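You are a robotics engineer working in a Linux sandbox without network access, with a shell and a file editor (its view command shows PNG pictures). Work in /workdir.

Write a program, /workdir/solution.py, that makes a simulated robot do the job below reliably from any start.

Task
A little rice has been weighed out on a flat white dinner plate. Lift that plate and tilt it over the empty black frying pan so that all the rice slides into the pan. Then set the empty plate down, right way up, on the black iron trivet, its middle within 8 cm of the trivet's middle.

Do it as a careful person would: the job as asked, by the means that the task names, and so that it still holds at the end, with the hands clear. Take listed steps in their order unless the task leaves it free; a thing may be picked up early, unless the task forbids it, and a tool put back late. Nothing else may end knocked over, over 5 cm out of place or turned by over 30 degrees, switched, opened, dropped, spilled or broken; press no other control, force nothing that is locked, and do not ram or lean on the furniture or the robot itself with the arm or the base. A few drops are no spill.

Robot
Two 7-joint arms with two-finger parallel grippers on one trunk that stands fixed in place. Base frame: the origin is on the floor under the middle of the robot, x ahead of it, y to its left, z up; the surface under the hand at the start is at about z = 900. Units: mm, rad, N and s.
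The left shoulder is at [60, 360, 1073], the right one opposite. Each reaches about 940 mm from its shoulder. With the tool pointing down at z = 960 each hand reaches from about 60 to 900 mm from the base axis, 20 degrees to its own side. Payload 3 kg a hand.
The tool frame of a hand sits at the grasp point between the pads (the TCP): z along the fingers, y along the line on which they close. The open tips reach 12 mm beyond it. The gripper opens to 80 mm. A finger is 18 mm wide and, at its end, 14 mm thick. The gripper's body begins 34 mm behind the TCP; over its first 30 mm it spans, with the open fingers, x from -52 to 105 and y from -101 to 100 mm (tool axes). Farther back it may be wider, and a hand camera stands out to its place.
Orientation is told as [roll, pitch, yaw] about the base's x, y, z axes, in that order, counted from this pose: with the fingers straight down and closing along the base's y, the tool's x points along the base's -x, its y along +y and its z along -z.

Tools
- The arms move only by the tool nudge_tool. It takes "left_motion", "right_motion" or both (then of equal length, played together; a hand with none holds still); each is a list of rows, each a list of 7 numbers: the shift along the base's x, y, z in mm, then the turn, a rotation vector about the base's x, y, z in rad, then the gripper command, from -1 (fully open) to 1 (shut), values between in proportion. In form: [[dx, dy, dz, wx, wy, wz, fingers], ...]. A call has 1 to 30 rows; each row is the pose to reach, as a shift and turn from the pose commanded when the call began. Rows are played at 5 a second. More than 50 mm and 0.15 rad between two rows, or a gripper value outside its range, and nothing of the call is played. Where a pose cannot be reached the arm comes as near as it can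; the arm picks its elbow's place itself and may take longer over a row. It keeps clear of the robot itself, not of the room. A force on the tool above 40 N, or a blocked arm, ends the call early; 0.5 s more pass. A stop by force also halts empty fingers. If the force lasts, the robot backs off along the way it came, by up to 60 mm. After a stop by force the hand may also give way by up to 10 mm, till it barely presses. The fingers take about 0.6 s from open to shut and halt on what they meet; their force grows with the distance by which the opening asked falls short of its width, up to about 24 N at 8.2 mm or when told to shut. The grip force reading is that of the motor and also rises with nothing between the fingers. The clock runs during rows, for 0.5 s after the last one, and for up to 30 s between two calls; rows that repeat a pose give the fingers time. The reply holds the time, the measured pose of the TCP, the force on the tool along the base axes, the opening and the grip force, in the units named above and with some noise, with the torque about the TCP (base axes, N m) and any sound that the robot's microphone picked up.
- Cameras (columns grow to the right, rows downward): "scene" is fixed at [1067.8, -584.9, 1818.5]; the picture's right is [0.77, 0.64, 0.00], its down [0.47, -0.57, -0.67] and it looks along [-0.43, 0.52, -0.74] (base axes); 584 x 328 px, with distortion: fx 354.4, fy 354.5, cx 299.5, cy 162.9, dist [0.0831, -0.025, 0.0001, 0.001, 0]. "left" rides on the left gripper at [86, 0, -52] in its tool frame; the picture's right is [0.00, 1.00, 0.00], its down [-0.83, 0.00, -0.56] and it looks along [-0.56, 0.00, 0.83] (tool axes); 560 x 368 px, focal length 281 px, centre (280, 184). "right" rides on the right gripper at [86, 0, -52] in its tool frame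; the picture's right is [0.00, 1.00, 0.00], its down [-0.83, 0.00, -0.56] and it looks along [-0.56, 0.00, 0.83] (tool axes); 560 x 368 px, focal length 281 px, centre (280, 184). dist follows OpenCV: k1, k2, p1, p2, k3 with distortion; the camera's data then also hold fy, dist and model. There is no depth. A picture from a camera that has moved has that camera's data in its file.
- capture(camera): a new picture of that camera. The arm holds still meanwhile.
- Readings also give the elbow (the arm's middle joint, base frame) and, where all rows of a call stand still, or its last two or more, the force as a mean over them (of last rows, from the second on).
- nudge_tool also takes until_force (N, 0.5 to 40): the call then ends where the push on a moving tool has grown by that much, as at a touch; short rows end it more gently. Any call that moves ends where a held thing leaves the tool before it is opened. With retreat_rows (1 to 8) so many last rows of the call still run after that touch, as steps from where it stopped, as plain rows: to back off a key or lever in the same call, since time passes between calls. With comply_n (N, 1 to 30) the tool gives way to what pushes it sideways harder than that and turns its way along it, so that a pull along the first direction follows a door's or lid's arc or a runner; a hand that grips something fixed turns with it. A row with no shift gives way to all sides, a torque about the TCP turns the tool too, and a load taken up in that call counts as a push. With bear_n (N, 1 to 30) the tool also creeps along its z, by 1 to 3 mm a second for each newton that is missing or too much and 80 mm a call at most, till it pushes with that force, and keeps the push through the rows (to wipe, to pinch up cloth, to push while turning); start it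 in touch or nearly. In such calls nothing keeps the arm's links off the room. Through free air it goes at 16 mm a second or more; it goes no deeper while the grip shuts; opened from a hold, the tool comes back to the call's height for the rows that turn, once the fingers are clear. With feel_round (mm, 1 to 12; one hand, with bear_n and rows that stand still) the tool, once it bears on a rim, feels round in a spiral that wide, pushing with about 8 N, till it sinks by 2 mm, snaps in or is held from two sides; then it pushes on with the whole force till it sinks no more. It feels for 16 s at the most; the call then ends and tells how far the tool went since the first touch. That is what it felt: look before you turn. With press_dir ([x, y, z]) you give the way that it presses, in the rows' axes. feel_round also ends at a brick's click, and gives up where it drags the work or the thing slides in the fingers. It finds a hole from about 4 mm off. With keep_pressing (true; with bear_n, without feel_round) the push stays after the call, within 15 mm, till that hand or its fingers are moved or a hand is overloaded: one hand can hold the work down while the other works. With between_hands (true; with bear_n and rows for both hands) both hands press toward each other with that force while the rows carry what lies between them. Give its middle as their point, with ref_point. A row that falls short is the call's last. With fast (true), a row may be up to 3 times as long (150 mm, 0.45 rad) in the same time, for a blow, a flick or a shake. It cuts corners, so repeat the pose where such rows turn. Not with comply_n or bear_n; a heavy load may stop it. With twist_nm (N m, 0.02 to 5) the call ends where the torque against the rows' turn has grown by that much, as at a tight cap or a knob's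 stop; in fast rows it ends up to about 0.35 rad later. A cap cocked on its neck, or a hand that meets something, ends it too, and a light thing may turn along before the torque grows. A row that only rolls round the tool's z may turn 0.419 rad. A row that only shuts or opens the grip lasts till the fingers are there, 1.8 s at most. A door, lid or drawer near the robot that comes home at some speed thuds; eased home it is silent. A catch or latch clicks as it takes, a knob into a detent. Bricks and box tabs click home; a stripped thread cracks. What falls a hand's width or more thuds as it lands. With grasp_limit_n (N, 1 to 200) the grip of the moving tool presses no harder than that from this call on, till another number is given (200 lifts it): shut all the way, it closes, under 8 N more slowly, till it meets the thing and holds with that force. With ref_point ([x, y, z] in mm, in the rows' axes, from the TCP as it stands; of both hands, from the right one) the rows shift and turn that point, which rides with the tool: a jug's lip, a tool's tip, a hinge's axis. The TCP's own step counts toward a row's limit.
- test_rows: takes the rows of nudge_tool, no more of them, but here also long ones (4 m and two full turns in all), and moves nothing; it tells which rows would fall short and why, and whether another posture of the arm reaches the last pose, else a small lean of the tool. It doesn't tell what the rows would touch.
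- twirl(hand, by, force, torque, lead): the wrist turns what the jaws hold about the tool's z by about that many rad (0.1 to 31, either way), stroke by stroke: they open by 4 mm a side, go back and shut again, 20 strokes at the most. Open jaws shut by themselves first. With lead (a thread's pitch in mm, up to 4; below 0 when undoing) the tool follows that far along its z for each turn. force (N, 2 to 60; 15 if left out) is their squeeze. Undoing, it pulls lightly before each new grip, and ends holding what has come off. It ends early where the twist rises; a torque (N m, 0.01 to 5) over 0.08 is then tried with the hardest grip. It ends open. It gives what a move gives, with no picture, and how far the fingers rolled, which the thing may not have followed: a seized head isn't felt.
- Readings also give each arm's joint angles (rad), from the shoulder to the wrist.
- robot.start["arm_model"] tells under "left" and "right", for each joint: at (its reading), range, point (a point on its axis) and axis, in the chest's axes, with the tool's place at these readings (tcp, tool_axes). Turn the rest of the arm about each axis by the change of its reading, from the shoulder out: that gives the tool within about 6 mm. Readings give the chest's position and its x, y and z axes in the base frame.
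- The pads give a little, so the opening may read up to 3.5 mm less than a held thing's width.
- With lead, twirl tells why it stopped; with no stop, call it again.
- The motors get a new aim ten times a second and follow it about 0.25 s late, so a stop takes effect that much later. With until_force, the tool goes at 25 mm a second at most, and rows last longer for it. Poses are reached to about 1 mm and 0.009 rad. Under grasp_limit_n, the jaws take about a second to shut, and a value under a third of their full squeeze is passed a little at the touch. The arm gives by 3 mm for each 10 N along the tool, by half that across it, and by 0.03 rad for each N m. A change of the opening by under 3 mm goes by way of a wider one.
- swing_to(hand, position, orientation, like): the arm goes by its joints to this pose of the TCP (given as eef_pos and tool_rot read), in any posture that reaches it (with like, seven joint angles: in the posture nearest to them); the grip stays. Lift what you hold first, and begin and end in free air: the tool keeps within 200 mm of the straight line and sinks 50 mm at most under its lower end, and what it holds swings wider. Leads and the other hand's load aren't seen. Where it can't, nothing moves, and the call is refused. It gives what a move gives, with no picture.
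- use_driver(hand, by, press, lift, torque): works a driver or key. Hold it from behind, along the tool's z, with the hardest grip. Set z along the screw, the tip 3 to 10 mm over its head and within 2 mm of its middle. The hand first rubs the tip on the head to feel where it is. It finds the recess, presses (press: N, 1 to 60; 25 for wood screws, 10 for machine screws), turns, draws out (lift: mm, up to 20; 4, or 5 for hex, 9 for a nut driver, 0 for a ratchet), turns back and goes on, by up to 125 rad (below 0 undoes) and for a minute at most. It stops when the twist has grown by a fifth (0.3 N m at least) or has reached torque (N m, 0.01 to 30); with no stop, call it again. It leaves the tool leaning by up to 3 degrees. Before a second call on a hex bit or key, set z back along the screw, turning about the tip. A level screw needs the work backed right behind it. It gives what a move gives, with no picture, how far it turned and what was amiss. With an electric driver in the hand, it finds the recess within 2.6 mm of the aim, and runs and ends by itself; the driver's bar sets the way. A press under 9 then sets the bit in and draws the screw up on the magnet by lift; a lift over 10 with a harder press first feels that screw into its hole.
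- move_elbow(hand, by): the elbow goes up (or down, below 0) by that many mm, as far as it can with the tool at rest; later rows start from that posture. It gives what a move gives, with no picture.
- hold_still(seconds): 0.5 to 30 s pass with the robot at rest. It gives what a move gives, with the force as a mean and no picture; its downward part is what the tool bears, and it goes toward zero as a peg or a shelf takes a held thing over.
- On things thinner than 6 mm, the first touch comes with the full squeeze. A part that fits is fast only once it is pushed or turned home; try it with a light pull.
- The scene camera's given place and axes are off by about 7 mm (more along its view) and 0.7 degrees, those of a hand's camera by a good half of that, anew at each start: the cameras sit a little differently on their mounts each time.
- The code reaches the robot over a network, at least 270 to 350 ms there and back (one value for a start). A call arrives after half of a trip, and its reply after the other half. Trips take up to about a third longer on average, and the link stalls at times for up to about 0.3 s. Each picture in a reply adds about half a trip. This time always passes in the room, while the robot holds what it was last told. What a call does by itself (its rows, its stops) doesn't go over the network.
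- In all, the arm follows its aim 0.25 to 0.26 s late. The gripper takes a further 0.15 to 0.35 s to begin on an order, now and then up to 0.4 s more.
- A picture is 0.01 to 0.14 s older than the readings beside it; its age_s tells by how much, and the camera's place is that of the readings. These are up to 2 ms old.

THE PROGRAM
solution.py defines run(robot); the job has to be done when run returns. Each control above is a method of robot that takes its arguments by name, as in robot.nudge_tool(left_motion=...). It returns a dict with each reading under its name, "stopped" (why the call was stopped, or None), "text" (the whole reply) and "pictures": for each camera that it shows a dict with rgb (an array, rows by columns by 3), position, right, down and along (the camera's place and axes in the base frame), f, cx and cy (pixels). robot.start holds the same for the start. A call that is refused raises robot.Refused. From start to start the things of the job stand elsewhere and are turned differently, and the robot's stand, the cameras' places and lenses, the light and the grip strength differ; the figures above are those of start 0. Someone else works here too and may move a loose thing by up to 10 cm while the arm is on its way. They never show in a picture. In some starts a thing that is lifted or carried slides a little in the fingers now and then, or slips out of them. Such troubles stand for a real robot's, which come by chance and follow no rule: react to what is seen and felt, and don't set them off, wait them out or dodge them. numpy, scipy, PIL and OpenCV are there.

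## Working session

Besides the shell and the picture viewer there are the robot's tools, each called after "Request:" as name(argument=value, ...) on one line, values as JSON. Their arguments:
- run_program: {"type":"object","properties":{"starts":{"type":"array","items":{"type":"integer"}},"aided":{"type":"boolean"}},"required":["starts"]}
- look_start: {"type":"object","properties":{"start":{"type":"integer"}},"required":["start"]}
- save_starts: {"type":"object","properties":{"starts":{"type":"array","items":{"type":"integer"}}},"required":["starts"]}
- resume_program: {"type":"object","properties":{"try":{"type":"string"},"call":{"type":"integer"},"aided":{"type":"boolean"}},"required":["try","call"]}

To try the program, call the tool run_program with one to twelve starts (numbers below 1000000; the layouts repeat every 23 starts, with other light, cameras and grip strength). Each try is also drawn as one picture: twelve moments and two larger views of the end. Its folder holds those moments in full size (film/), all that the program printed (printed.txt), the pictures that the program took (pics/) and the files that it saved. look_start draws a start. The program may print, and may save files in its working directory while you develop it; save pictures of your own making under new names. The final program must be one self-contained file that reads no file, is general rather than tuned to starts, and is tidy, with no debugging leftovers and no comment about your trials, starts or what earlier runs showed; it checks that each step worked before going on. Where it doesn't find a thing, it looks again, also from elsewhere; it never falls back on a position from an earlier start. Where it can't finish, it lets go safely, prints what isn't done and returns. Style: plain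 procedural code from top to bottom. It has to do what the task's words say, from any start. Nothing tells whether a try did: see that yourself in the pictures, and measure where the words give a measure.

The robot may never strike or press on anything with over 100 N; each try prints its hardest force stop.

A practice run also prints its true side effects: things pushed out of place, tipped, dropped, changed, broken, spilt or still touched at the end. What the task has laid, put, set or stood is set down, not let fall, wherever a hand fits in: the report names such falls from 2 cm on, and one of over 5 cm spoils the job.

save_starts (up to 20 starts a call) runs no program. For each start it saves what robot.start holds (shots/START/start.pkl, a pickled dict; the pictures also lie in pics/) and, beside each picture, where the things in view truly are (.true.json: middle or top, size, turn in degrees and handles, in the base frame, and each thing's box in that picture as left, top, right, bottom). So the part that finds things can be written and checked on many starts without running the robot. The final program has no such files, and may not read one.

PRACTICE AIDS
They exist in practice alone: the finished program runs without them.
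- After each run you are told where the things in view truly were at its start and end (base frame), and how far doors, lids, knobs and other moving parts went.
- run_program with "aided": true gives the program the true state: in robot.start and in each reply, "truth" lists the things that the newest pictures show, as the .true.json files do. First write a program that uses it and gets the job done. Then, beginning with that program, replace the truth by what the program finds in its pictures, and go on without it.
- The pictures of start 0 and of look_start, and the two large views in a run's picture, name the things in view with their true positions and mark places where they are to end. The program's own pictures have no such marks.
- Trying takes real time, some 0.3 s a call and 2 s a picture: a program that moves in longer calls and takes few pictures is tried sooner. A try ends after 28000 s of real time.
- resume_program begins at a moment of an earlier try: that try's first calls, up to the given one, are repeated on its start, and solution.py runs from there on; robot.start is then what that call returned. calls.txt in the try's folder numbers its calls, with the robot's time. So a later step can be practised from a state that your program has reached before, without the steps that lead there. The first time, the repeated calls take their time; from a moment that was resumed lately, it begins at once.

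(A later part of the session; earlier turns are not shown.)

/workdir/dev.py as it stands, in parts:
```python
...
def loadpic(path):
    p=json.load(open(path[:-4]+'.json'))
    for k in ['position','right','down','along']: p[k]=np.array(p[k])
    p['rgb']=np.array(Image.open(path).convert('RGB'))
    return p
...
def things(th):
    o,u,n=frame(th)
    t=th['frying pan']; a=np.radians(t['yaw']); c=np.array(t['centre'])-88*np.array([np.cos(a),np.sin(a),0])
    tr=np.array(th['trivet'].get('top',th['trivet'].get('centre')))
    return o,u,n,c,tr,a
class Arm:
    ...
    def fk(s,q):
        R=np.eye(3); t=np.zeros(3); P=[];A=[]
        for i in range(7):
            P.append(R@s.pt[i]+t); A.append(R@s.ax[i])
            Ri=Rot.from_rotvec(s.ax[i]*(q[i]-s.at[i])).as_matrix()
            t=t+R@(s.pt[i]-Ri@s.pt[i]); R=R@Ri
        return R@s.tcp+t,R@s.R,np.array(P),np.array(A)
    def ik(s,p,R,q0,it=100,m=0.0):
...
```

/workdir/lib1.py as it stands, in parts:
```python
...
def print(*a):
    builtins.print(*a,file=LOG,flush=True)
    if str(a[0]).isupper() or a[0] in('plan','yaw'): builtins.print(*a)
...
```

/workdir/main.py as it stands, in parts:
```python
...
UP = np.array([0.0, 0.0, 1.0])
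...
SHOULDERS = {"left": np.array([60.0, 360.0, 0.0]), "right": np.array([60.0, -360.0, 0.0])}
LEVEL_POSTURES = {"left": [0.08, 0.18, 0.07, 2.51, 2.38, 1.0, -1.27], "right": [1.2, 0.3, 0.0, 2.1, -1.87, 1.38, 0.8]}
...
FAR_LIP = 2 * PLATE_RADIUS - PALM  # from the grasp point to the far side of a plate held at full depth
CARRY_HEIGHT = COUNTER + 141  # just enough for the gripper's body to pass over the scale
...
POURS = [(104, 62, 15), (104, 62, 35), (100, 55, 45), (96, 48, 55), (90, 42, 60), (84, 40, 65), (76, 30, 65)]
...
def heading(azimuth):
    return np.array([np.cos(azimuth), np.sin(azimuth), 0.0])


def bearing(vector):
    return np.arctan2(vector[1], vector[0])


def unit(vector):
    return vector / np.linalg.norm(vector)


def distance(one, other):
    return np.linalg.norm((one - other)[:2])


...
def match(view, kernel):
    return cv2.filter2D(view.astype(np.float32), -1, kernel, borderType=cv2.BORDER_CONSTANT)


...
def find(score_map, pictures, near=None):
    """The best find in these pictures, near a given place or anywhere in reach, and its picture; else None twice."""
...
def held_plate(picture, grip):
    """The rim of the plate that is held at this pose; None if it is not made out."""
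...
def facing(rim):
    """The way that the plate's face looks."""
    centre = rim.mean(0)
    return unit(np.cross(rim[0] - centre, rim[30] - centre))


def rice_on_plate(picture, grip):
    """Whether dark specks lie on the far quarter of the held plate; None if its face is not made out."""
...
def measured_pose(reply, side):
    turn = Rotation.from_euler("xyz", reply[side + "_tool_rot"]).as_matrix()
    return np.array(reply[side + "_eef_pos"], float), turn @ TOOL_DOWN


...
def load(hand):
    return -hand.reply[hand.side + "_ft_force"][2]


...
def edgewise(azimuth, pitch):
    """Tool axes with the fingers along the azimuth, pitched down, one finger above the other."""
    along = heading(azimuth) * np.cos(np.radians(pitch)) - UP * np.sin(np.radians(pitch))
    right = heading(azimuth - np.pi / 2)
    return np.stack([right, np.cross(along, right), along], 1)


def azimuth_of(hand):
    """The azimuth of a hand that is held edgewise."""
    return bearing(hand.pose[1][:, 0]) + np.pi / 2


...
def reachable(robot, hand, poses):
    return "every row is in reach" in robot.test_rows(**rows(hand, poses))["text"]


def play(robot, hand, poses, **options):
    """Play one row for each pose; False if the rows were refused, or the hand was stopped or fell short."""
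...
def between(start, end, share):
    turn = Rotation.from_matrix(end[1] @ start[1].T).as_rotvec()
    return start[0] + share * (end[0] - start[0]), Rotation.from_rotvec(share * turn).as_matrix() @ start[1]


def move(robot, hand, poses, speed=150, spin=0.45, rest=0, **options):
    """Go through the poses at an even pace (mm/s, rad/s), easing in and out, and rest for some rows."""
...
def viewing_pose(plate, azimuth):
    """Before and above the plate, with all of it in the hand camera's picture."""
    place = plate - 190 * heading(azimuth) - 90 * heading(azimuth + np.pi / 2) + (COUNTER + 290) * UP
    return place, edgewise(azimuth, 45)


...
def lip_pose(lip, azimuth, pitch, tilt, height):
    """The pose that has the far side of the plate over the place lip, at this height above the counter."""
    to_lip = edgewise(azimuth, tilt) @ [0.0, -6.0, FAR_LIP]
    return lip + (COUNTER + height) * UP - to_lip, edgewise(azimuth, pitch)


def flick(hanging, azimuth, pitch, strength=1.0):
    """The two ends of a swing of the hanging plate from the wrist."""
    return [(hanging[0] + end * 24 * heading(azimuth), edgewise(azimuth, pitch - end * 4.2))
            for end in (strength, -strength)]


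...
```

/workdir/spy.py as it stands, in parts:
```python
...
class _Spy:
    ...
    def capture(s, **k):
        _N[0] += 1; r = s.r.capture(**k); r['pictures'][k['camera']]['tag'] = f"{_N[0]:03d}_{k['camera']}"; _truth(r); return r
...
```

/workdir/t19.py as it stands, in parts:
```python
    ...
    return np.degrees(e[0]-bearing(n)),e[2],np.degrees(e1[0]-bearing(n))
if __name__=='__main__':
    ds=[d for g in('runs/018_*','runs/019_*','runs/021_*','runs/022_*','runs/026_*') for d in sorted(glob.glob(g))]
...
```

View /workdir/m0.png

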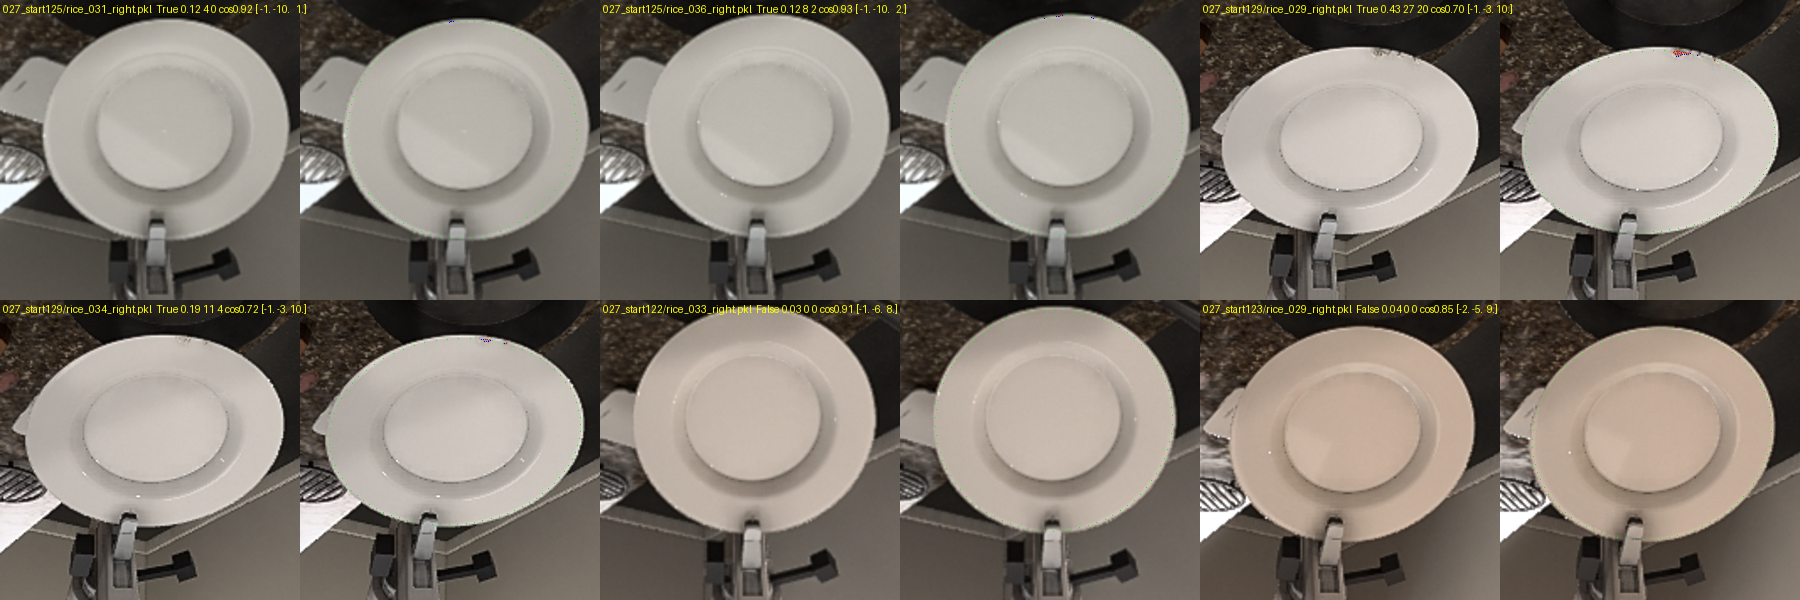

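View /workdir/m1.png

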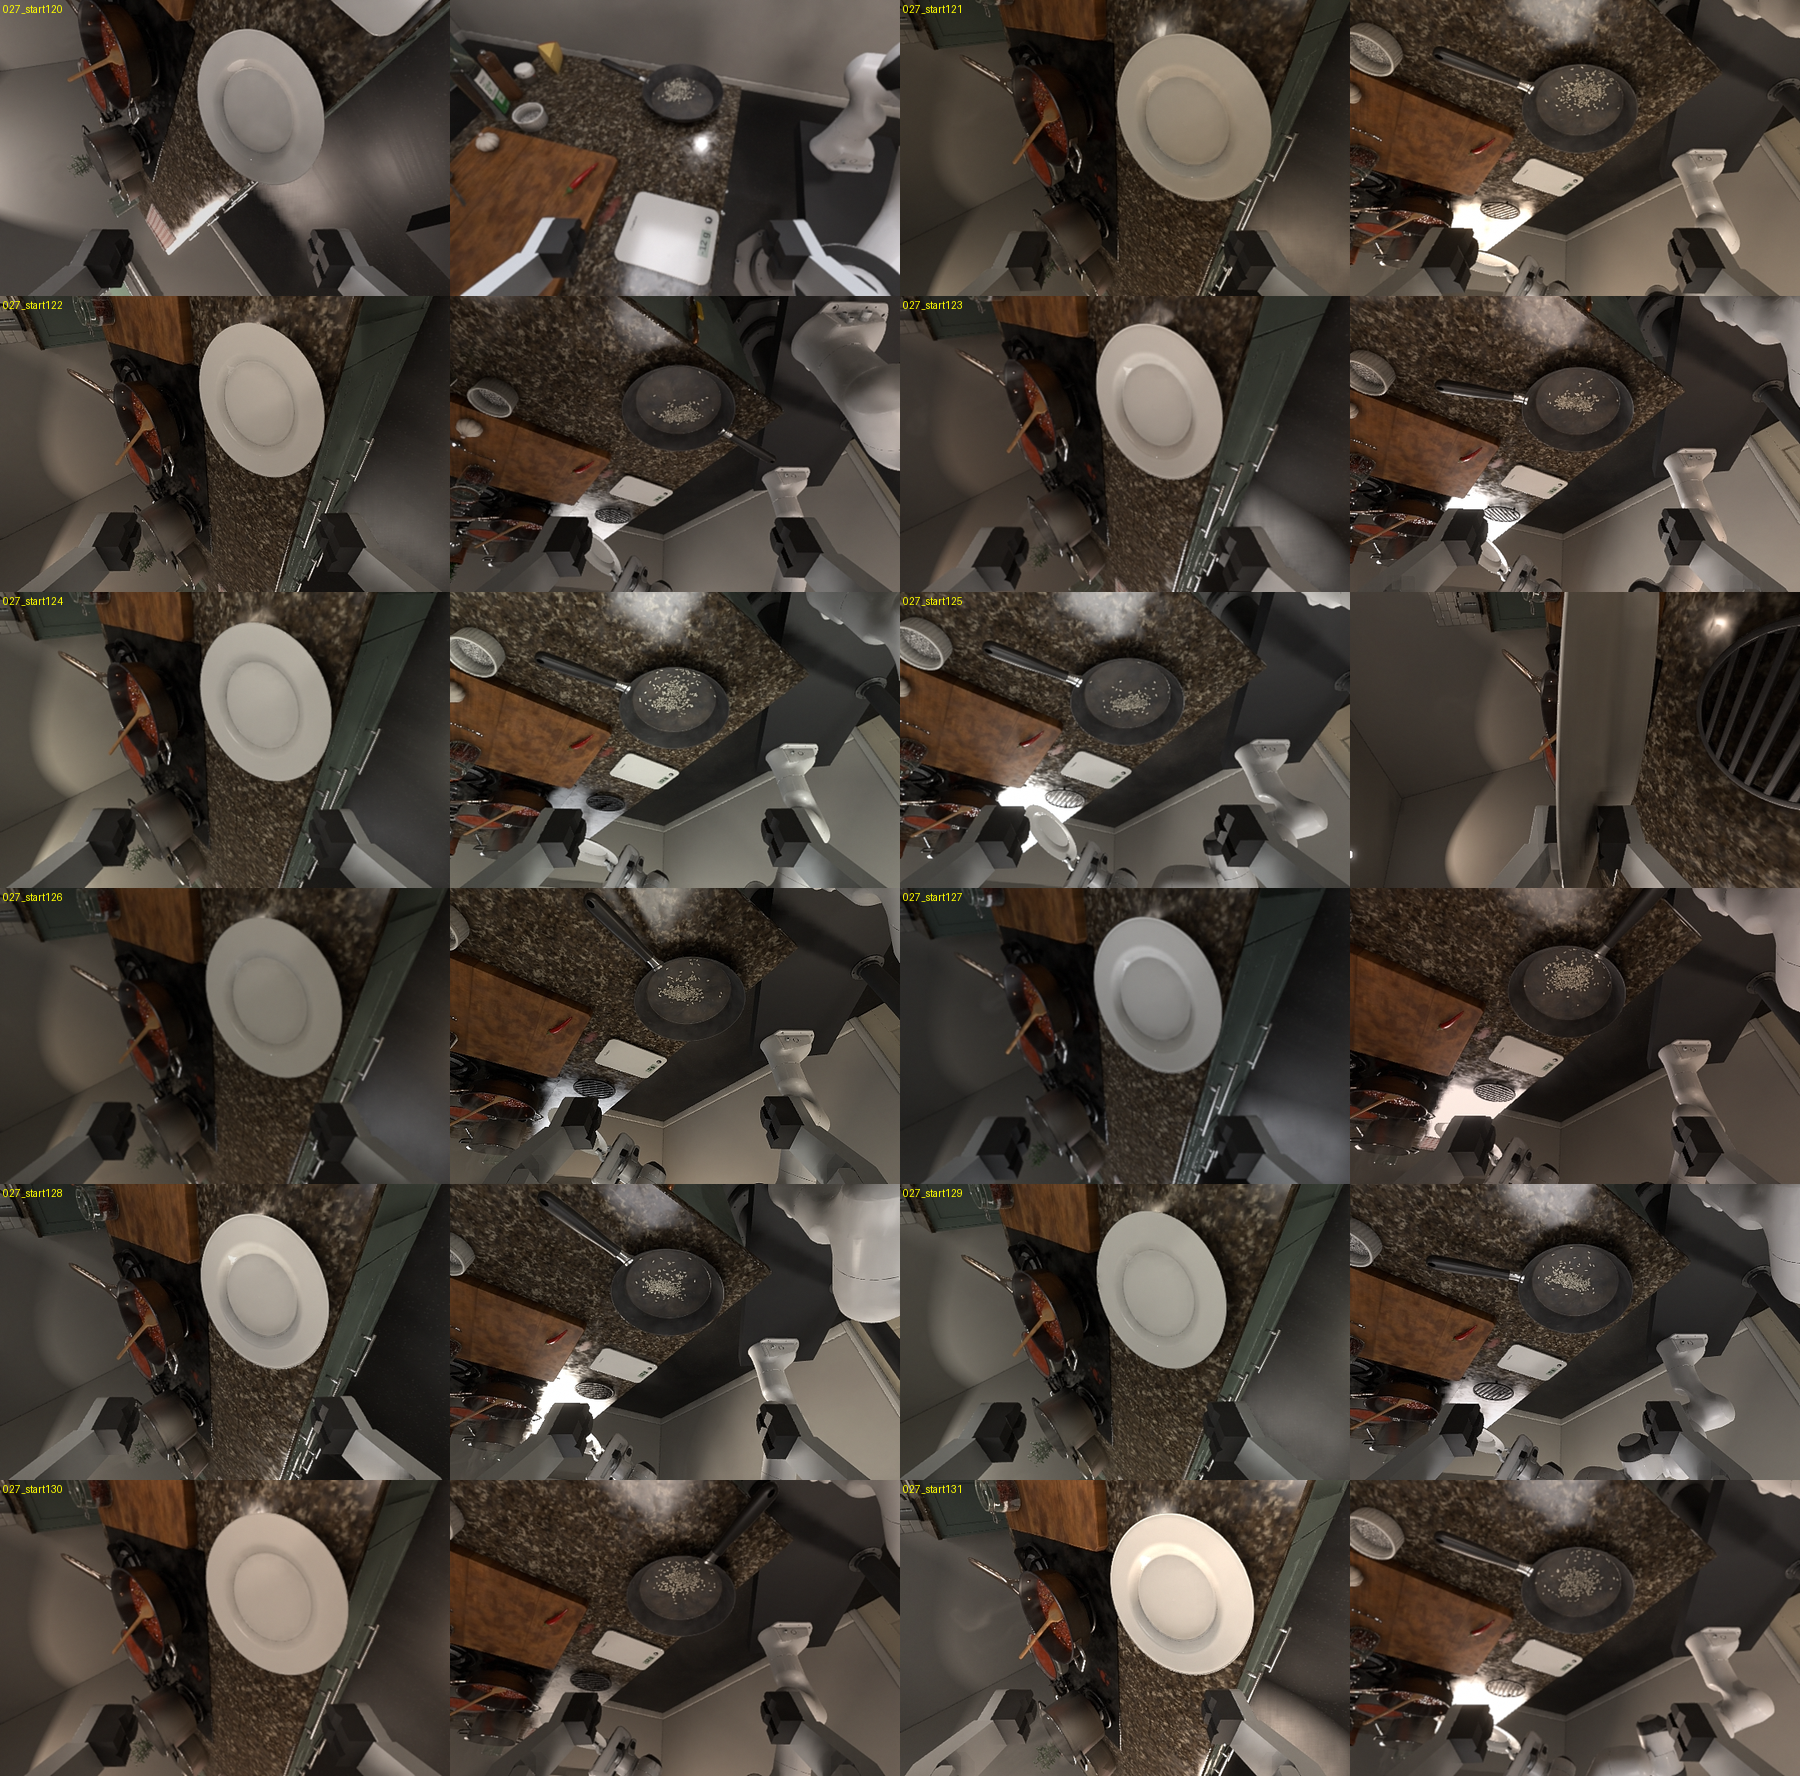

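```bash
cd /workdir && cat > x1.py <<'EOF'

def run(robot):
    robot = _Spy(robot)
    hand = SimpleNamespace(side='left', pose=measured_pose(robot.start, 'left'), opening=0, reply=robot.start)
    az = azimuth_of(hand); hanging = hand.pose
    lip = (hanging[0] + edgewise(az, 95) @ [0.0, -6.0, FAR_LIP]) * [1, 1, 0]
    def check(tag):
        move(robot, hand, [lip_pose(lip, az, 75, 66, 60), lip_pose(lip, az, 60, 52, 85)], speed=170, spin=0.5, rest=2)
        pic = capture(robot, 'right'); print(tag, end=' '); rice_on_plate(pic, hand.pose)
    for p in (108, 112, 116, 120, 125):
        print(p, [reachable(robot, hand, [lip_pose(lip, az - np.radians(t), p, p - 9, 40)]) for t in (0, 10, 20)])
    check('none')
    for p in (112, 120):
        pose = lip_pose(lip, az, p, p - 9, 40)
        if reachable(robot, hand, [pose]):
            move(robot, hand, [lip_pose(lip, az, 75, 66, 40), pose], spin=0.35, rest=4); check(f'pitch{p}')
    for s in (0.6, 1.0, 1.3):
        move(robot, hand, [lip_pose(lip, az, 75, 66, 40), hanging], spin=0.35, rest=2)
        play(robot, hand, flick(hand.pose, az, 104, s) * 3 + [hand.pose] * 2, fast=s > 1); check(f'flick{s}')
EOF
cat main.py spy.py x1.py > solution.py; sed -n 24,28p runs/027_start129/calls.txt
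```

```text
24 49.5 s capture
25 54.1 s nudge_tool
26 60.2 s nudge_tool
27 62.7 s nudge_tool
28 67.2 s nudge_tool
```

Request:
resume_program(try="027_start129", call=26, aided=true)

```text
start 129: the program ran to its end; ended at 114 s after 34 calls; force stops 0; side effects: dinner plate tipped; dinner plate is still touched; picture: runs/028_start129/film.png
truly, at the start (base frame, mm): dinner plate middle [663.0, 115.0, 930.0], turned -135.0 degrees; frying pan middle [502.0, -247.0, 943.0], turned -33.0 degrees; trivet top [897.0, 322.0, 918.0], turned -145.0 degrees
truly, at the end (base frame, mm): dinner plate middle [481.0, -96.0, 1031.0], turned 151.0 degrees; frying pan middle [501.0, -249.0, 943.0], turned -32.0 degrees; trivet top [897.0, 322.0, 918.0], turned -145.0 degrees; kitchen scale middle [651.0, 127.0, 909.0], turned -135.0 degrees; chilli middle [785.0, -106.0, 939.0], turned 25.0 degrees
truly, parts that move: left crockery cupboard door turns from 0 (shut) to 108 (open) degrees: 0 at the start, 0 to 0 on the way, 0 at the end
108 [True, True, True]
112 [True, True, True]
116 [False, True, True]
120 [False, True, True]
125 [False, False, True]
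none rice True; pitch112 rice False; flick0.6 rice False; flick1.0 rice False; MOVED frying pan [-1.8 -3.3  0. ]
flick1.3 rice True;
```

```bash
cd /workdir && cut -c1-170 runs/028_start129/log.txt | grep -v test; python t6.py 'runs/028_start129/rice*.pkl'
```

```text
 16 check            t 69.7 [ 501.  -63. 1167.] pit  60 Fz -5.2 T-0.35 w 2.7 f 44 | tilt 52 dist 114.4 side -1
      HELD (51, 113)
      RICE True
 19 run              t 76.4 [ 406. -237. 1171.] pit 112 Fz -6.3 T 0.20 w 2.4 f 44 | tilt 99 dist 118.0 side -1
 20 check            t 80.8 [ 501.  -62. 1168.] pit  60 Fz -5.9 T-0.37 w 2.4 f 44 | tilt 52 dist 118.7 side -1
      HELD (51, 115)
      RICE False
 23 run              t 85.9 [ 420. -208. 1177.] pit 104 Fz -5.2 T 0.07 w 1.7 f 44 | tilt 92 dist 122.8 side -0
 24 run              t 88.5 [ 420. -209. 1176.] pit 104 Fz -6.3 T 0.11 w 1.0 f 44 | tilt 92 dist 130.5 side  2
 25 check            t 91.9 [ 501.  -64. 1167.] pit  60 Fz -6.9 T-0.36 w 1.1 f 43 | tilt 52 dist 130.9 side  2
      HELD (53, 130)
      RICE False
 27 run              t 96.5 [ 421. -208. 1177.] pit 104 Fz -5.4 T 0.07 w 1.1 f 44 | tilt 92 dist 130.1 side  2
 28 run              t 99.1 [ 419. -208. 1174.] pit 104 Fz -6.2 T 0.10 w 1.1 f 44 | tilt 91 dist 131.2 side  2
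 29 check            t102.6 [ 501.  -62. 1166.] pit  60 Fz -6.2 T-0.43 w 1.0 f 44 | tilt 54 dist 135.0 side  1
      HELD (54, 135)
      RICE False
 31 run              t107.3 [ 422. -208. 1176.] pit 104 Fz -6.3 T 0.14 w 0.7 f 44 | tilt 91 dist 134.9 side  1
 32 run              t110.0 [ 420. -215. 1178.] pit 104 Fz 19.0 T-0.70 w 0.6 f 44 | tilt 86 dist 141.4 side  1
MOVED frying pan [-1.8 -3.3  0. ]
 33 check            t113.4 [ 500.  -63. 1168.] pit  60 Fz -5.5 T-0.22 w 1.0 f 44 | tilt 70 dist 142.1 side  1
      HELD (63, 117)
      RICE True
runs/028_start129/rice_017_right.pkl True 0.27 13 8 cos0.98 [-3. -7.  6.]
runs/028_start129/rice_021_right.pkl False 0.08 2 0 cos0.98 [-3. -7.  6.]
runs/028_start129/rice_026_right.pkl False 0.04 0 0 cos0.98 [-4. -7.  6.]
runs/028_start129/rice_030_right.pkl False 0.05 0 0 cos0.98 [-4. -7.  6.]
runs/028_start129/rice_034_right.pkl True 0.19 16 8 cos0.90 [-6. -7.  4.]
```

View /workdir/m0.png

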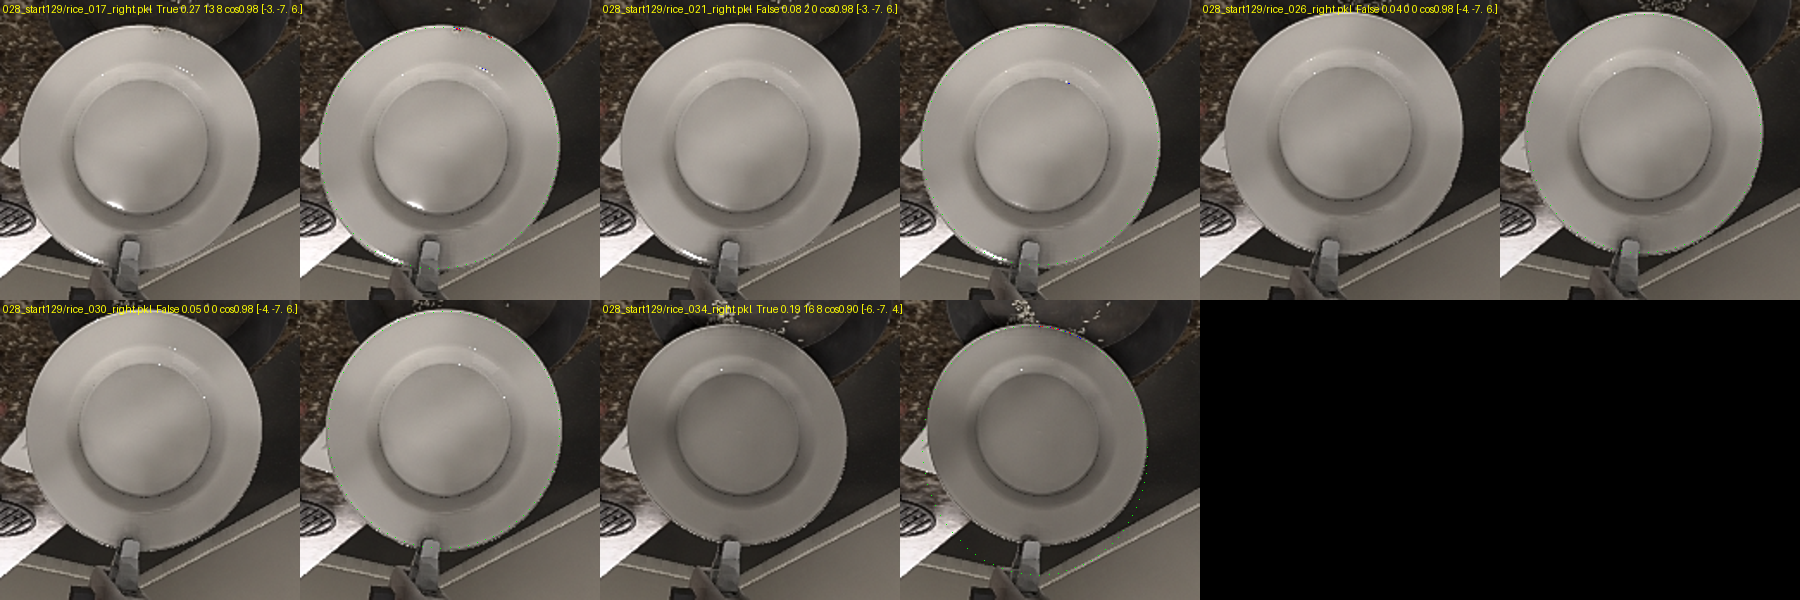

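```bash
cd /workdir && sed -n 60,90p dev.py; cat > x2.py <<'EOF'
import dev,sys
from main import *
from multiprocessing import Pool
def track(arm,q,poses,m=0.05):
    prev=None
    for p in poses:
        if prev is None: seq=[p]
        else: seq=[between(prev,p,s) for s in np.linspace(0,1,6)[1:]]
        for x in seq:
            q=arm.ik(x[0],x[1],q,m=m)[0] if isinstance(arm.ik(x[0],x[1],q,it=1),tuple) else arm.ik(x[0],x[1],q,m=m)
        f=arm.fk(q)
        if np.linalg.norm(f[0]-p[0])>2 or Rotation.from_matrix(f[1]@p[1].T).magnitude()>0.02: return None
        prev=p
    return q
def job(k):
    s,th=dev.load(k); o,u,n,c,tr,a=dev.things(th); c=c*[1,1,0]
    side='right' if k%23==5 else 'left'; arm=dev.Arm(s,side); az0=bearing(n)
    lifted=(o-170*n+30*u+CARRY_HEIGHT*UP,edgewise(az0,-6))
    q0=track(arm,np.array(LEVEL_POSTURES[side]),[viewing_pose(o,az0),lifted])
    line=bearing(c-SHOULDERS[side]); out=f'{k%23:2d} d{distance(c,SHOULDERS[side]):4.0f} '
    for steepest,turn,short in POURS:
        az,lip=line-np.radians(turn),c-short*heading(line-np.radians(turn)/2)
        path=[lip_pose(lip,az,*st) for st in [(-6,10,107),(25,41,65),(55,51,42),(75,66,40)]]
        q=track(arm,q0,[lifted]+path)
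        if q is not None and track(arm,q,[path[-1],lip_pose(lip,az,steepest,steepest-9,40)]) is not None: break
    out+=f'{steepest} turn{turn} '
    for sh in (25,55):
      out+=f'| short{sh} '
      for T in (70,90,110,130,150):
        best=0; l2=c-sh*heading(line); A=line-np.radians(T); qq=q; prev=path[-1]
        for P in (90,100,110,120,130):
            p=lip_pose(l2,A if P>90 else (A+az)/2,P,P-14,40); qq=track(arm,qq,[prev,p]); prev=p
            if qq is None: break
            best=P
        out+=f'T{T}:{best:3d} '
    return out
if __name__=='__main__':
    with Pool(8) as P: print('\n'.join(P.map(job,range(207,230))))
EOF
time python x2.py
```

```text
                bad=((q+dq<s.rng[:,0]+m)|(q+dq>s.rng[:,1]-m))&(free>0)&((q<=s.rng[:,0]+m+1e-6)|(q>=s.rng[:,1]-m-1e-6))
                if not bad.any(): break
                free[bad]=0
            dq*=min(1,0.3/max(1e-9,np.abs(dq).max()))
            q=np.clip(q+dq,s.rng[:,0]+m,s.rng[:,1]-m)
        return q,np.linalg.norm(e[:3])*300,np.linalg.norm(e[3:])
def toolR(az,pitch,side):
    z=np.array([np.cos(az)*np.cos(pitch),np.sin(az)*np.cos(pitch),-np.sin(pitch)])
    x=side*np.array([-np.sin(az),np.cos(az),0])
    return np.stack([x,np.cross(z,x),z],1)
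 0 d 688 104 turn62 | short25 T70:120 T90:130 T110:130 T130:130 T150:130 | short55 T70:130 T90:130 T110:130 T130:130 T150:130 
 1 d 711 104 turn62 | short25 T70:110 T90:130 T110:130 T130:130 T150:130 | short55 T70:120 T90:130 T110:130 T130:130 T150:130 
 2 d 689 104 turn62 | short25 T70:120 T90:130 T110:130 T130:130 T150:130 | short55 T70:130 T90:130 T110:130 T130:130 T150:130 
 3 d 677 104 turn62 | short25 T70:120 T90:130 T110:130 T130:130 T150:130 | short55 T70:130 T90:130 T110:130 T130:130 T150:130 
 4 d 755 100 turn55 | short25 T70:100 T90:120 T110:130 T130:130 T150:  0 | short55 T70:110 T90:130 T110:130 T130:130 T150:130 
 5 d 593 104 turn62 | short25 T70:130 T90:130 T110:130 T130:130 T150:130 | short55 T70:130 T90:130 T110:130 T130:130 T150:130 
 6 d 688 104 turn62 | short25 T70:120 T90:130 T110:130 T130:130 T150:130 | short55 T70:130 T90:130 T110:130 T130:130 T150:130 
 7 d 800 90 turn42 | short25 T70: 90 T90:  0 T110:  0 T130:  0 T150:  0 | short55 T70: 90 T90: 90 T110:130 T130:  0 T150:  0 
 8 d 671 104 turn62 | short25 T70:120 T90:130 T110:130 T130:130 T150:130 | short55 T70:130 T90:130 T110:130 T130:130 T150:130 
 9 d 688 104 turn62 | short25 T70:120 T90:130 T110:130 T130:130 T150:130 | short55 T70:130 T90:130 T110:130 T130:130 T150:130 
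10 d 733 104 turn62 | short25 T70:100 T90:130 T110:130 T130:130 T150:130 | short55 T70:110 T90:130 T110:130 T130:130 T150:130 
11 d 595 104 turn62 | short25 T70:130 T90:130 T110:130 T130:130 T150:130 | short55 T70:130 T90:130 T110:130 T130:130 T150:130 
12 d 688 104 turn62 | short25 T70:120 T90:130 T110:130 T130:130 T150:130 | short55 T70:130 T90:130 T110:130 T130:130 T150:130 
13 d 668 104 turn62 | short25 T70:120 T90:130 T110:130 T130:130 T150:130 | short55 T70:130 T90:130 T110:130 T130:130 T150:130 
14 d 669 104 turn62 | short25 T70:120 T90:130 T110:130 T130:130 T150:130 | short55 T70:130 T90:130 T110:130 T130:130 T150:130 
15 d 592 104 turn62 | short25 T70:130 T90:130 T110:130 T130:130 T150:130 | short55 T70:130 T90:130 T110:130 T130:130 T150:130 
16 d 733 104 turn62 | short25 T70:100 T90:130 T110:130 T130:130 T150:130 | short55 T70:110 T90:130 T110:130 T130:130 T150:130 
17 d 737 100 turn55 | short25 T70:100 T90:130 T110:130 T130:130 T150:130 | short55 T70:110 T90:130 T110:130 T130:130 T150:130 
18 d 672 104 turn62 | short25 T70:120 T90:130 T110:130 T130:130 T150:130 | short55 T70:130 T90:130 T110:130 T130:130 T150:130 
19 d 688 104 turn62 | short25 T70:120 T90:130 T110:130 T130:130 T150:130 | short55 T70:130 T90:130 T110:130 T130:130 T150:130 
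20 d 760 96 turn48 | short25 T70: 90 T90:120 T110:130 T130:130 T150:  0 | short55 T70:100 T90:130 T110:130 T130:130 T150:130 
21 d 694 104 turn62 | short25 T70:120 T90:130 T110:130 T130:130 T150:130 | short55 T70:130 T90:130 T110:130 T130:130 T150:130 
22 d 693 104 turn62 | short25 T70:120 T90:130 T110:130 T130:130 T150:130 | short55 T70:130 T90:130 T110:130 T130:130 T150:130 
real	0m10.371s
user	0m18.353s
sys	0m0.194s
```

```bash
cd /workdir && cat > t21.py <<'EOF'
import sys,pickle,glob,re
from main import *
from multiprocessing import Pool
def job(f):
    pic,pose=pickle.load(open(f,'rb')); n=int(f.split('held_')[1][:3]); L=open(f.rsplit('/',1)[0]+'/log.txt').read().split('\n'); t=None
    for l in L:
        m=re.match(r' *(\d+) (\w+) +t *([\d.]+) .* pit *(-?\d+) .* w *([\d.]+) f *(\d+) \| tilt *(\d+) dist *([\d.]+) side *(-?\d+)',l)
        if m and int(m[1])<n: t=m
    rim=held_plate(pic,pose)
    if t is None: return None
    if rim is None: return f,int(t[4]),int(t[7]),float(t[8]),np.nan,np.nan,np.nan,np.nan,np.nan,np.nan
    nrm=facing(rim); az=bearing(pose[1][:,0])+np.pi/2; tilt=np.degrees(np.arctan2(nrm@heading(az),nrm[2])); d=rim.mean(0)-pose[0]
    return f,int(t[4]),int(t[7]),float(t[8]),tilt,np.linalg.norm(d),d@nrm,d@pose[1][:,0],np.degrees(np.arcsin(nrm@pose[1][:,0])),nrm@unit(np.asarray(pic['position'])-rim.mean(0))
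if __name__=='__main__':
    fs=[f for g in sys.argv[1:] for f in sorted(glob.glob(g+'/held_*.pkl'))]
    with Pool(8) as P: R=[r for r in P.map(job,fs) if r]
    A=np.array([r[1:] for r in R],float); np.set_printoptions(precision=1,suppress=True,linewidth=170)
    for nm,s in(('level',A[:,0]<0),('25',(A[:,0]>0)&(A[:,0]<40)),('steep',A[:,0]>40)):
        if not s.any(): continue
        B=A[s]; print(nm,len(B),'none',np.isnan(B[:,3]).sum())
        for k,v in(('tilt err',np.abs(B[:,3])-B[:,1]),('depth err',B[:,4]-B[:,2]),('sink',B[:,5]),('side',B[:,6]),('roll',B[:,7]),('cos',B[:,8]*10)): print('  ',k,np.nanpercentile(v,[0,5,25,50,75,95,100]))
    for r in R:
        if abs(abs(r[4])-r[2])>6 or (r[1]>0 and abs(r[5]-r[3])>8): print(r[0][5:],np.array(r[1:]))
EOF
python t21.py 'runs/02[2678]_*'
```

```text
level 88 none 0
   tilt err [-1.3 -0.7 -0.3  0.   0.3  0.5  0.8]
   depth err [-38.8 -16.7  -7.6  -0.2   5.4  29.6  69.4]
   sink [-21.8  -5.6   3.2   6.8   9.7  16.4  24.3]
   side [-75.5 -22.1  -6.4  -0.5   3.1  23.7  59.8]
   roll [-1.4 -0.8 -0.2  0.1  0.4  0.9  1.6]
   cos [1.8 2.  2.4 2.8 4.2 7.9 9.5]
25 31 none 0
   tilt err [-1.9 -1.  -0.6 -0.3  0.1 22.8 47.6]
   depth err [-25.4 -18.6  -7.9   1.8   5.2  21.7  49.1]
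   sink [-18.1 -13.2  -4.5   2.    7.9  47.8  84.7]
   side [-9.8 -6.6 -3.5 -0.2  2.   9.1 13.6]
   roll [-11.   -6.   -0.4  -0.    0.1   0.3   0.5]
   cos [3.3 4.8 6.7 7.  7.6 9.2 9.3]
steep 5 none 0
   tilt err [-5.2 -4.4 -1.3 -0.9  0.2  0.8  0.9]
   depth err [-25.4 -21.   -3.5  -1.6  -0.8  -0.1   0. ]
   sink [-16.3 -16.  -15.  -13.3 -11.8  18.4  25.9]
   side [-9.2 -8.9 -8.  -6.7 -4.5 -4.4 -4.3]
   roll [-1.9 -1.9 -1.9 -1.3 -0.9  8.8 11.2]
   cos [9.  9.1 9.8 9.8 9.8 9.8 9.8]
022_start40/held_036_right.pkl [ 25.   22.  108.5  21.   97.9 -11.6  -2.4   0.    0.7]
022_start42/held_029_right.pkl [ 25.   17.  102.5  16.   90.4  -5.6   1.3   0.    0.7]
022_start44/held_036_right.pkl [ 25.   17.  102.2  16.   76.8 -13.3  -3.2   0.1   0.7]
022_start44/held_041_right.pkl [ 25.   17.  117.9  16.2  92.8 -18.1  -5.3   0.1   0.7]
022_start50/held_032_right.pkl [ 25.   13.  101.1  13.3  92.1   5.3   0.8   0.3   0.6]
022_start51/held_031_left.pkl [ 25.    9.  101.5   9.  111.9   0.1  -2.   -1.1   0.4]
026_start100/held_029_right.pkl [ 25.   21.  114.5  21.  105.5  -3.3  -7.4  -0.    0.7]
026_start109/held_031_right.pkl [ 25.   22.  122.7  21.3 111.1 -13.2  -3.6  -0.1   0.8]
027_start120/held_031_left.pkl [ 25.   17.  102.7  15.1 151.8 -11.9   9.2  -0.7   0.3]
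027_start125/held_031_right.pkl [ 25.   34.  114.3  81.6 135.1  81.5   9.  -11.    0.9]
027_start125/held_036_right.pkl [ 25.   35.  118.7  80.2 141.3  84.7  13.6 -11.    0.9]
027_start130/held_029_right.pkl [ 25.   13.  101.8  13.1  93.6  -3.4  -0.1   0.    0.6]
027_start131/held_031_right.pkl [ 25.   17.  103.3  17.4 113.7  14.1  -4.    0.5   0.7]
028_start129/held_034_right.pkl [ 60.   70.  142.1  64.8 116.7  25.9  -9.2  11.2   0.9]
```

```bash
cd /workdir && cat > t22.py <<'EOF'
import sys,pickle,glob,re,dev
from main import *
from multiprocessing import Pool
def truth(L,name):
    for l in L:
        m=re.search(r"find "+name+r" .*array\(\[ *(-?[\d.]+), *(-?[\d.]+)\]\).*err\[ *(-?[\d.]+) +(-?[\d.]+) *\]",l)
        if m: return np.array([float(m[1])-float(m[3]),float(m[2])-float(m[4]),0])
def job(d):
    L=open(d+'/log.txt').read().split('\n'); pan,tr=truth(L,'pan_map'),truth(L,'trivet_map'); out=[]
    P=[(p.split('/')[-1][4:-4],dev.loadpic(p)) for p in sorted(glob.glob(d+'/pics/*.png'))]
    W,H=P[3][0],P[5][0]
    # trims from the log
    ly=[re.search(r"lying \(array\(\[ *(-?[\d.]+), *(-?[\d.]+)",l) for l in L]; ly=[m for m in ly if m][0]; plate=np.array([float(ly[1]),float(ly[2]),0])
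    trim={}
    for c,p in P[6:8]:
        s=find(plate_map,[p],plate)[0]; trim[c]=np.zeros(3) if s is None else plate-s
    first=True
    for i,(c,p) in enumerate(P):
        if i<8: continue
        role='watch' if c==W else 'hand' if c==H else 'scene'
        if i==8:
            f=find(pan_map,[p],pan)[0]
            if f is not None: out.append(('pan '+role,d,*(f-pan)[:2],*(f+trim.get(c,0)-pan)[:2]))
        if role=='watch' and i+1<len(P) and P[i+1][0]=='scene' or role=='scene' or role=='hand' and i+1<len(P) and i>9:
            f=find(trivet_map,[p],tr)[0]
            if f is not None: out.append(('trivet '+role,d,*(f-tr)[:2],*(f+trim.get(c,0)-tr)[:2]))
            else: out.append(('trivet '+role,d,*[np.nan]*4))
    st=[find(trivet_map,[p for _,p in P[:3]])[0]]
    out.append(('trivet start',d,*(st[0]-tr)[:2],*(st[0]-tr)[:2]))
    return out
if __name__=='__main__':
    ds=[d for g in sys.argv[1:] for d in sorted(glob.glob(g))]
    with Pool(8) as Pl: R=sum(Pl.map(job,ds),[])
    np.set_printoptions(precision=1,suppress=True,linewidth=170)
    for k in sorted({r[0] for r in R}):
        A=np.array([r[2:] for r in R if r[0]==k]); print(k,len(A),'missed',np.isnan(A[:,0]).sum(),'raw',np.nanpercentile(np.hypot(A[:,0],A[:,1]),[25,50,75,90,100]),'trimmed',np.nanpercentile(np.hypot(A[:,2],A[:,3]),[25,50,75,90,100]))
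EOF
python t22.py 'runs/02[267]_*'
sed -e "s|rim=held_plate(pic,pose)|import dev; c=f.split('_')[-1][:-4]; cand=[dev.loadpic(p) for p in sorted(glob.glob(f.rsplit('/',1)[0]+'/pics/*_'+c+'.png'))[1:2]]; pic['position']=cand[0]['position']; rim=held_plate(pic,pose)|" t21.py > t21b.py; python t21b.py 'runs/02[267]_*'
```

```text
level 88 none 0
   tilt err [-1.2 -0.8 -0.3 -0.   0.3  0.6  1.8]
   depth err [-26.9 -11.   -3.8  -0.    6.   34.2  70.1]
   sink [-20.3  -5.7   2.8   6.8  10.9  17.6  25.8]
   side [-75.4 -15.5  -5.   -0.5   5.8  33.5  65.1]
   roll [-1.8 -0.8 -0.2  0.1  0.4  1.   1.5]
   cos [1.8 2.  2.4 2.8 4.2 7.9 9.5]
25 31 none 1
   tilt err [-1.9 -1.  -0.7 -0.4 -0.   0.3  0.4]
   depth err [-10.7  -8.6  -2.9   0.9   4.8   7.4  51.7]
   sink [-11.3  -8.9  -4.5   1.7   6.6  10.2  14.2]
   side [-9.4 -6.6 -2.4  0.3  3.9  8.1 11. ]
   roll [-1.3 -0.9 -0.3 -0.1  0.1  0.3  0.5]
   cos [3.3 5.6 6.7 7.1 7.7 8.8 9.1]
027_start120/held_031_left.pkl [ 25.   17.  102.7  15.1 154.4 -11.3  11.   -0.7   0.3]
027_start129/held_029_right.pkl [ 25.   17.  115.   16.8 104.3  -5.   -7.    0.1   0.7]
027_start129/held_034_right.pkl [ 25.   17.  126.3  17.1 115.9  -7.6  -5.    0.2   0.7]multiprocessing.pool.RemoteTraceback: 
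"""
Traceback (most recent call last):
  File "/workdir/t22.py", line 13, in job
    ly=[re.search(r"lying \(array\(\[ *(-?[\d.]+), *(-?[\d.]+)",l) for l in L]; ly=[m for m in ly if m][0]; plate=np.array([float(ly[1]),float(ly[2]),0])
                                                                                   ~~~~~~~~~~~~~~~~~~~~^^^
IndexError: list index out of range
"""

The above exception was the direct cause of the following exception:

Traceback (most recent call last):
  File "/workdir/t22.py", line 33, in <module>
    with Pool(8) as Pl: R=sum(Pl.map(job,ds),[])
                              ~~~~~~^^^^^^^^
IndexError: list index out of range
```

```bash
cd /workdir && grep -h "lying" runs/022_start4[01]/log.txt | head -4; sed -i 's|ly=\[m for m in ly if m\]\[0\]; plate|ly=[m for m in ly if m]\n    if not ly: return []\n    ly=ly[0]; plate|' t22.py && python t22.py 'runs/02[267]_*'
```

```text
      lying (array([698.9,  76.9, 943.7]), 'tilt', 1, 'err[-0.1 -2.1]')
      lying (array([904.4, 297.6, 942.2]), 'tilt', 0, 'err[ 0.4 -2.4]')
      lying (array([700.6,  79.9, 938.8]), 'tilt', 1, 'err[1.6 0.9]')
      lying (array([900.9, 280.8, 941.6]), 'tilt', 0, 'err[1.9 0.8]')
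pan watch 27 missed 0 raw [ 4.2  6.7 10.2 12.8 15.3] trimmed [ 6.7  8.5  9.5 13.3 20.1]
trivet hand 43 missed 4 raw [ 3.6  6.   9.  12.4 13.4] trimmed [ 3.6  6.   9.  12.4 13.4]
trivet scene 73 missed 16 raw [ 9.5 15.3 21.2 30.  71.1] trimmed [ 6.   9.  12.4 20.1 55.2]
trivet start 27 missed 0 raw [ 4.3  8.5 12.3 18.4 22.8] trimmed [ 4.3  8.5 12.3 18.4 22.8]
trivet watch 69 missed 18 raw [10.8 16.2 23.4 27.7 31.3] trimmed [10.2 15.  26.3 29.5 33.5]
```

```bash
cd /workdir && cat > x3.py <<'EOF'
from x2 import *
def job(k):
    s,th=dev.load(k); o,u,n,c,tr,a=dev.things(th); c=c*[1,1,0]
    side='right' if k%23==5 else 'left'; arm=dev.Arm(s,side); az0=bearing(n)
    lifted=(o-170*n+30*u+CARRY_HEIGHT*UP,edgewise(az0,-6))
    q0=track(arm,np.array(LEVEL_POSTURES[side]),[viewing_pose(o,az0),lifted])
    line=bearing(c-SHOULDERS[side]); out=f'{k%23:2d} d{distance(c,SHOULDERS[side]):4.0f} '
    for turn,last,short in [(62,90,15),(62,105,15),(55,100,35),(55,110,45),(48,110,55),(42,110,60),(42,115,68),(42,125,68)]:
        az=line-np.radians(turn); lip=c-short*heading(line-np.radians(turn)/2)
        path=[lip_pose(lip,az,*st) for st in [(-6,10,107),(25,41,65),(55,51,42),(75,66,40)]]
        path+=[lip_pose(lip,az-np.radians(last-turn)*sh,P,P-13,46) for sh,P in((0.3,90),(0.8,105),(1,122))]
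        q=track(arm,q0,[lifted]+path); out+=' . ' if q is None else ' Y '
        if q is not None: qq=q
    p=o-59*n+30*u; az=bearing(p-SHOULDERS[side])-np.radians(55)
    q=track(arm,q0,[lifted]+[lip_pose(p,az,*st) for st in [(60,52,110),(97,87,66),(97,87,8)]])
    return out+f' seat {q is not None} '+str(qq.round(1))
if __name__=='__main__':
    with Pool(8) as P: print('\n'.join(P.map(job,range(207,230))))
EOF
python x3.py
```

```text
 0 d 688  Y  Y  Y  Y  Y  Y  Y  Y  seat True [ 0.8 -0.1  0.3  2.  -0.6  1.  -0.2]
 1 d 711  Y  Y  Y  Y  Y  Y  Y  Y  seat True [ 0.8  0.   0.3  1.9 -0.6  1.1 -0.2]
 2 d 689  Y  Y  Y  Y  Y  Y  Y  Y  seat True [ 0.9 -0.1  0.3  2.  -0.6  1.  -0.2]
 3 d 677  Y  Y  Y  Y  Y  Y  Y  Y  seat True [ 0.8 -0.1  0.3  2.  -0.6  1.  -0.2]
 4 d 755  .  Y  Y  Y  Y  Y  Y  Y  seat True [ 1.1  0.1  0.   1.7 -0.6  1.1 -0.2]
 5 d 593  Y  Y  Y  Y  Y  Y  Y  Y  seat True [ 0.8 -0.6 -0.9  2.3  0.   0.9  0.5]
 6 d 688  Y  Y  Y  Y  Y  Y  Y  Y  seat True [ 0.8 -0.1  0.3  2.  -0.6  1.  -0.2]
 7 d 800  .  .  .  .  .  .  Y  Y  seat True [ 1.2  0.3  0.   1.5 -0.6  1.1 -0.2]
 8 d 671  Y  Y  Y  Y  Y  Y  Y  Y  seat True [ 0.7 -0.1  0.4  2.  -0.5  1.  -0.2]
 9 d 688  Y  Y  Y  Y  Y  Y  Y  Y  seat True [ 0.8 -0.1  0.3  2.  -0.6  1.  -0.2]
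10 d 733  Y  Y  Y  Y  Y  Y  Y  Y  seat True [ 0.8  0.1  0.3  1.8 -0.6  1.1 -0.2]
11 d 595  Y  Y  Y  Y  Y  Y  Y  Y  seat True [ 0.6 -0.4  0.5  2.3 -0.3  1.  -0.3]
12 d 688  Y  Y  Y  Y  Y  Y  Y  Y  seat True [ 0.7 -0.1  0.4  2.  -0.6  1.  -0.2]
13 d 668  Y  Y  Y  Y  Y  Y  Y  Y  seat True [ 0.8 -0.1  0.4  2.1 -0.5  1.  -0.2]
14 d 669  Y  Y  Y  Y  Y  Y  Y  Y  seat True [ 0.8 -0.1  0.4  2.1 -0.5  1.  -0.2]
15 d 592  Y  Y  Y  Y  Y  Y  Y  Y  seat True [ 0.5 -0.4  0.5  2.3 -0.3  1.  -0.3]
16 d 733  Y  Y  Y  Y  Y  Y  Y  Y  seat True [ 0.8  0.1  0.3  1.8 -0.6  1.1 -0.2]
17 d 737  Y  Y  Y  Y  Y  Y  Y  Y  seat True [ 0.9  0.1  0.2  1.8 -0.6  1.1 -0.2]
18 d 672  Y  Y  Y  Y  Y  Y  Y  Y  seat True [ 0.6 -0.1  0.4  2.  -0.5  1.  -0.2]
19 d 688  Y  Y  Y  Y  Y  Y  Y  Y  seat True [ 0.8 -0.1  0.3  2.  -0.6  1.  -0.2]
20 d 760  .  .  Y  Y  Y  Y  Y  Y  seat True [ 1.   0.2  0.2  1.7 -0.6  1.1 -0.2]
21 d 694  Y  Y  Y  Y  Y  Y  Y  Y  seat True [ 0.7 -0.1  0.5  2.  -0.6  1.  -0.2]
22 d 693  Y  Y  Y  Y  Y  Y  Y  Y  seat True [ 0.6 -0.1  0.4  2.  -0.6  1.  -0.2]
```

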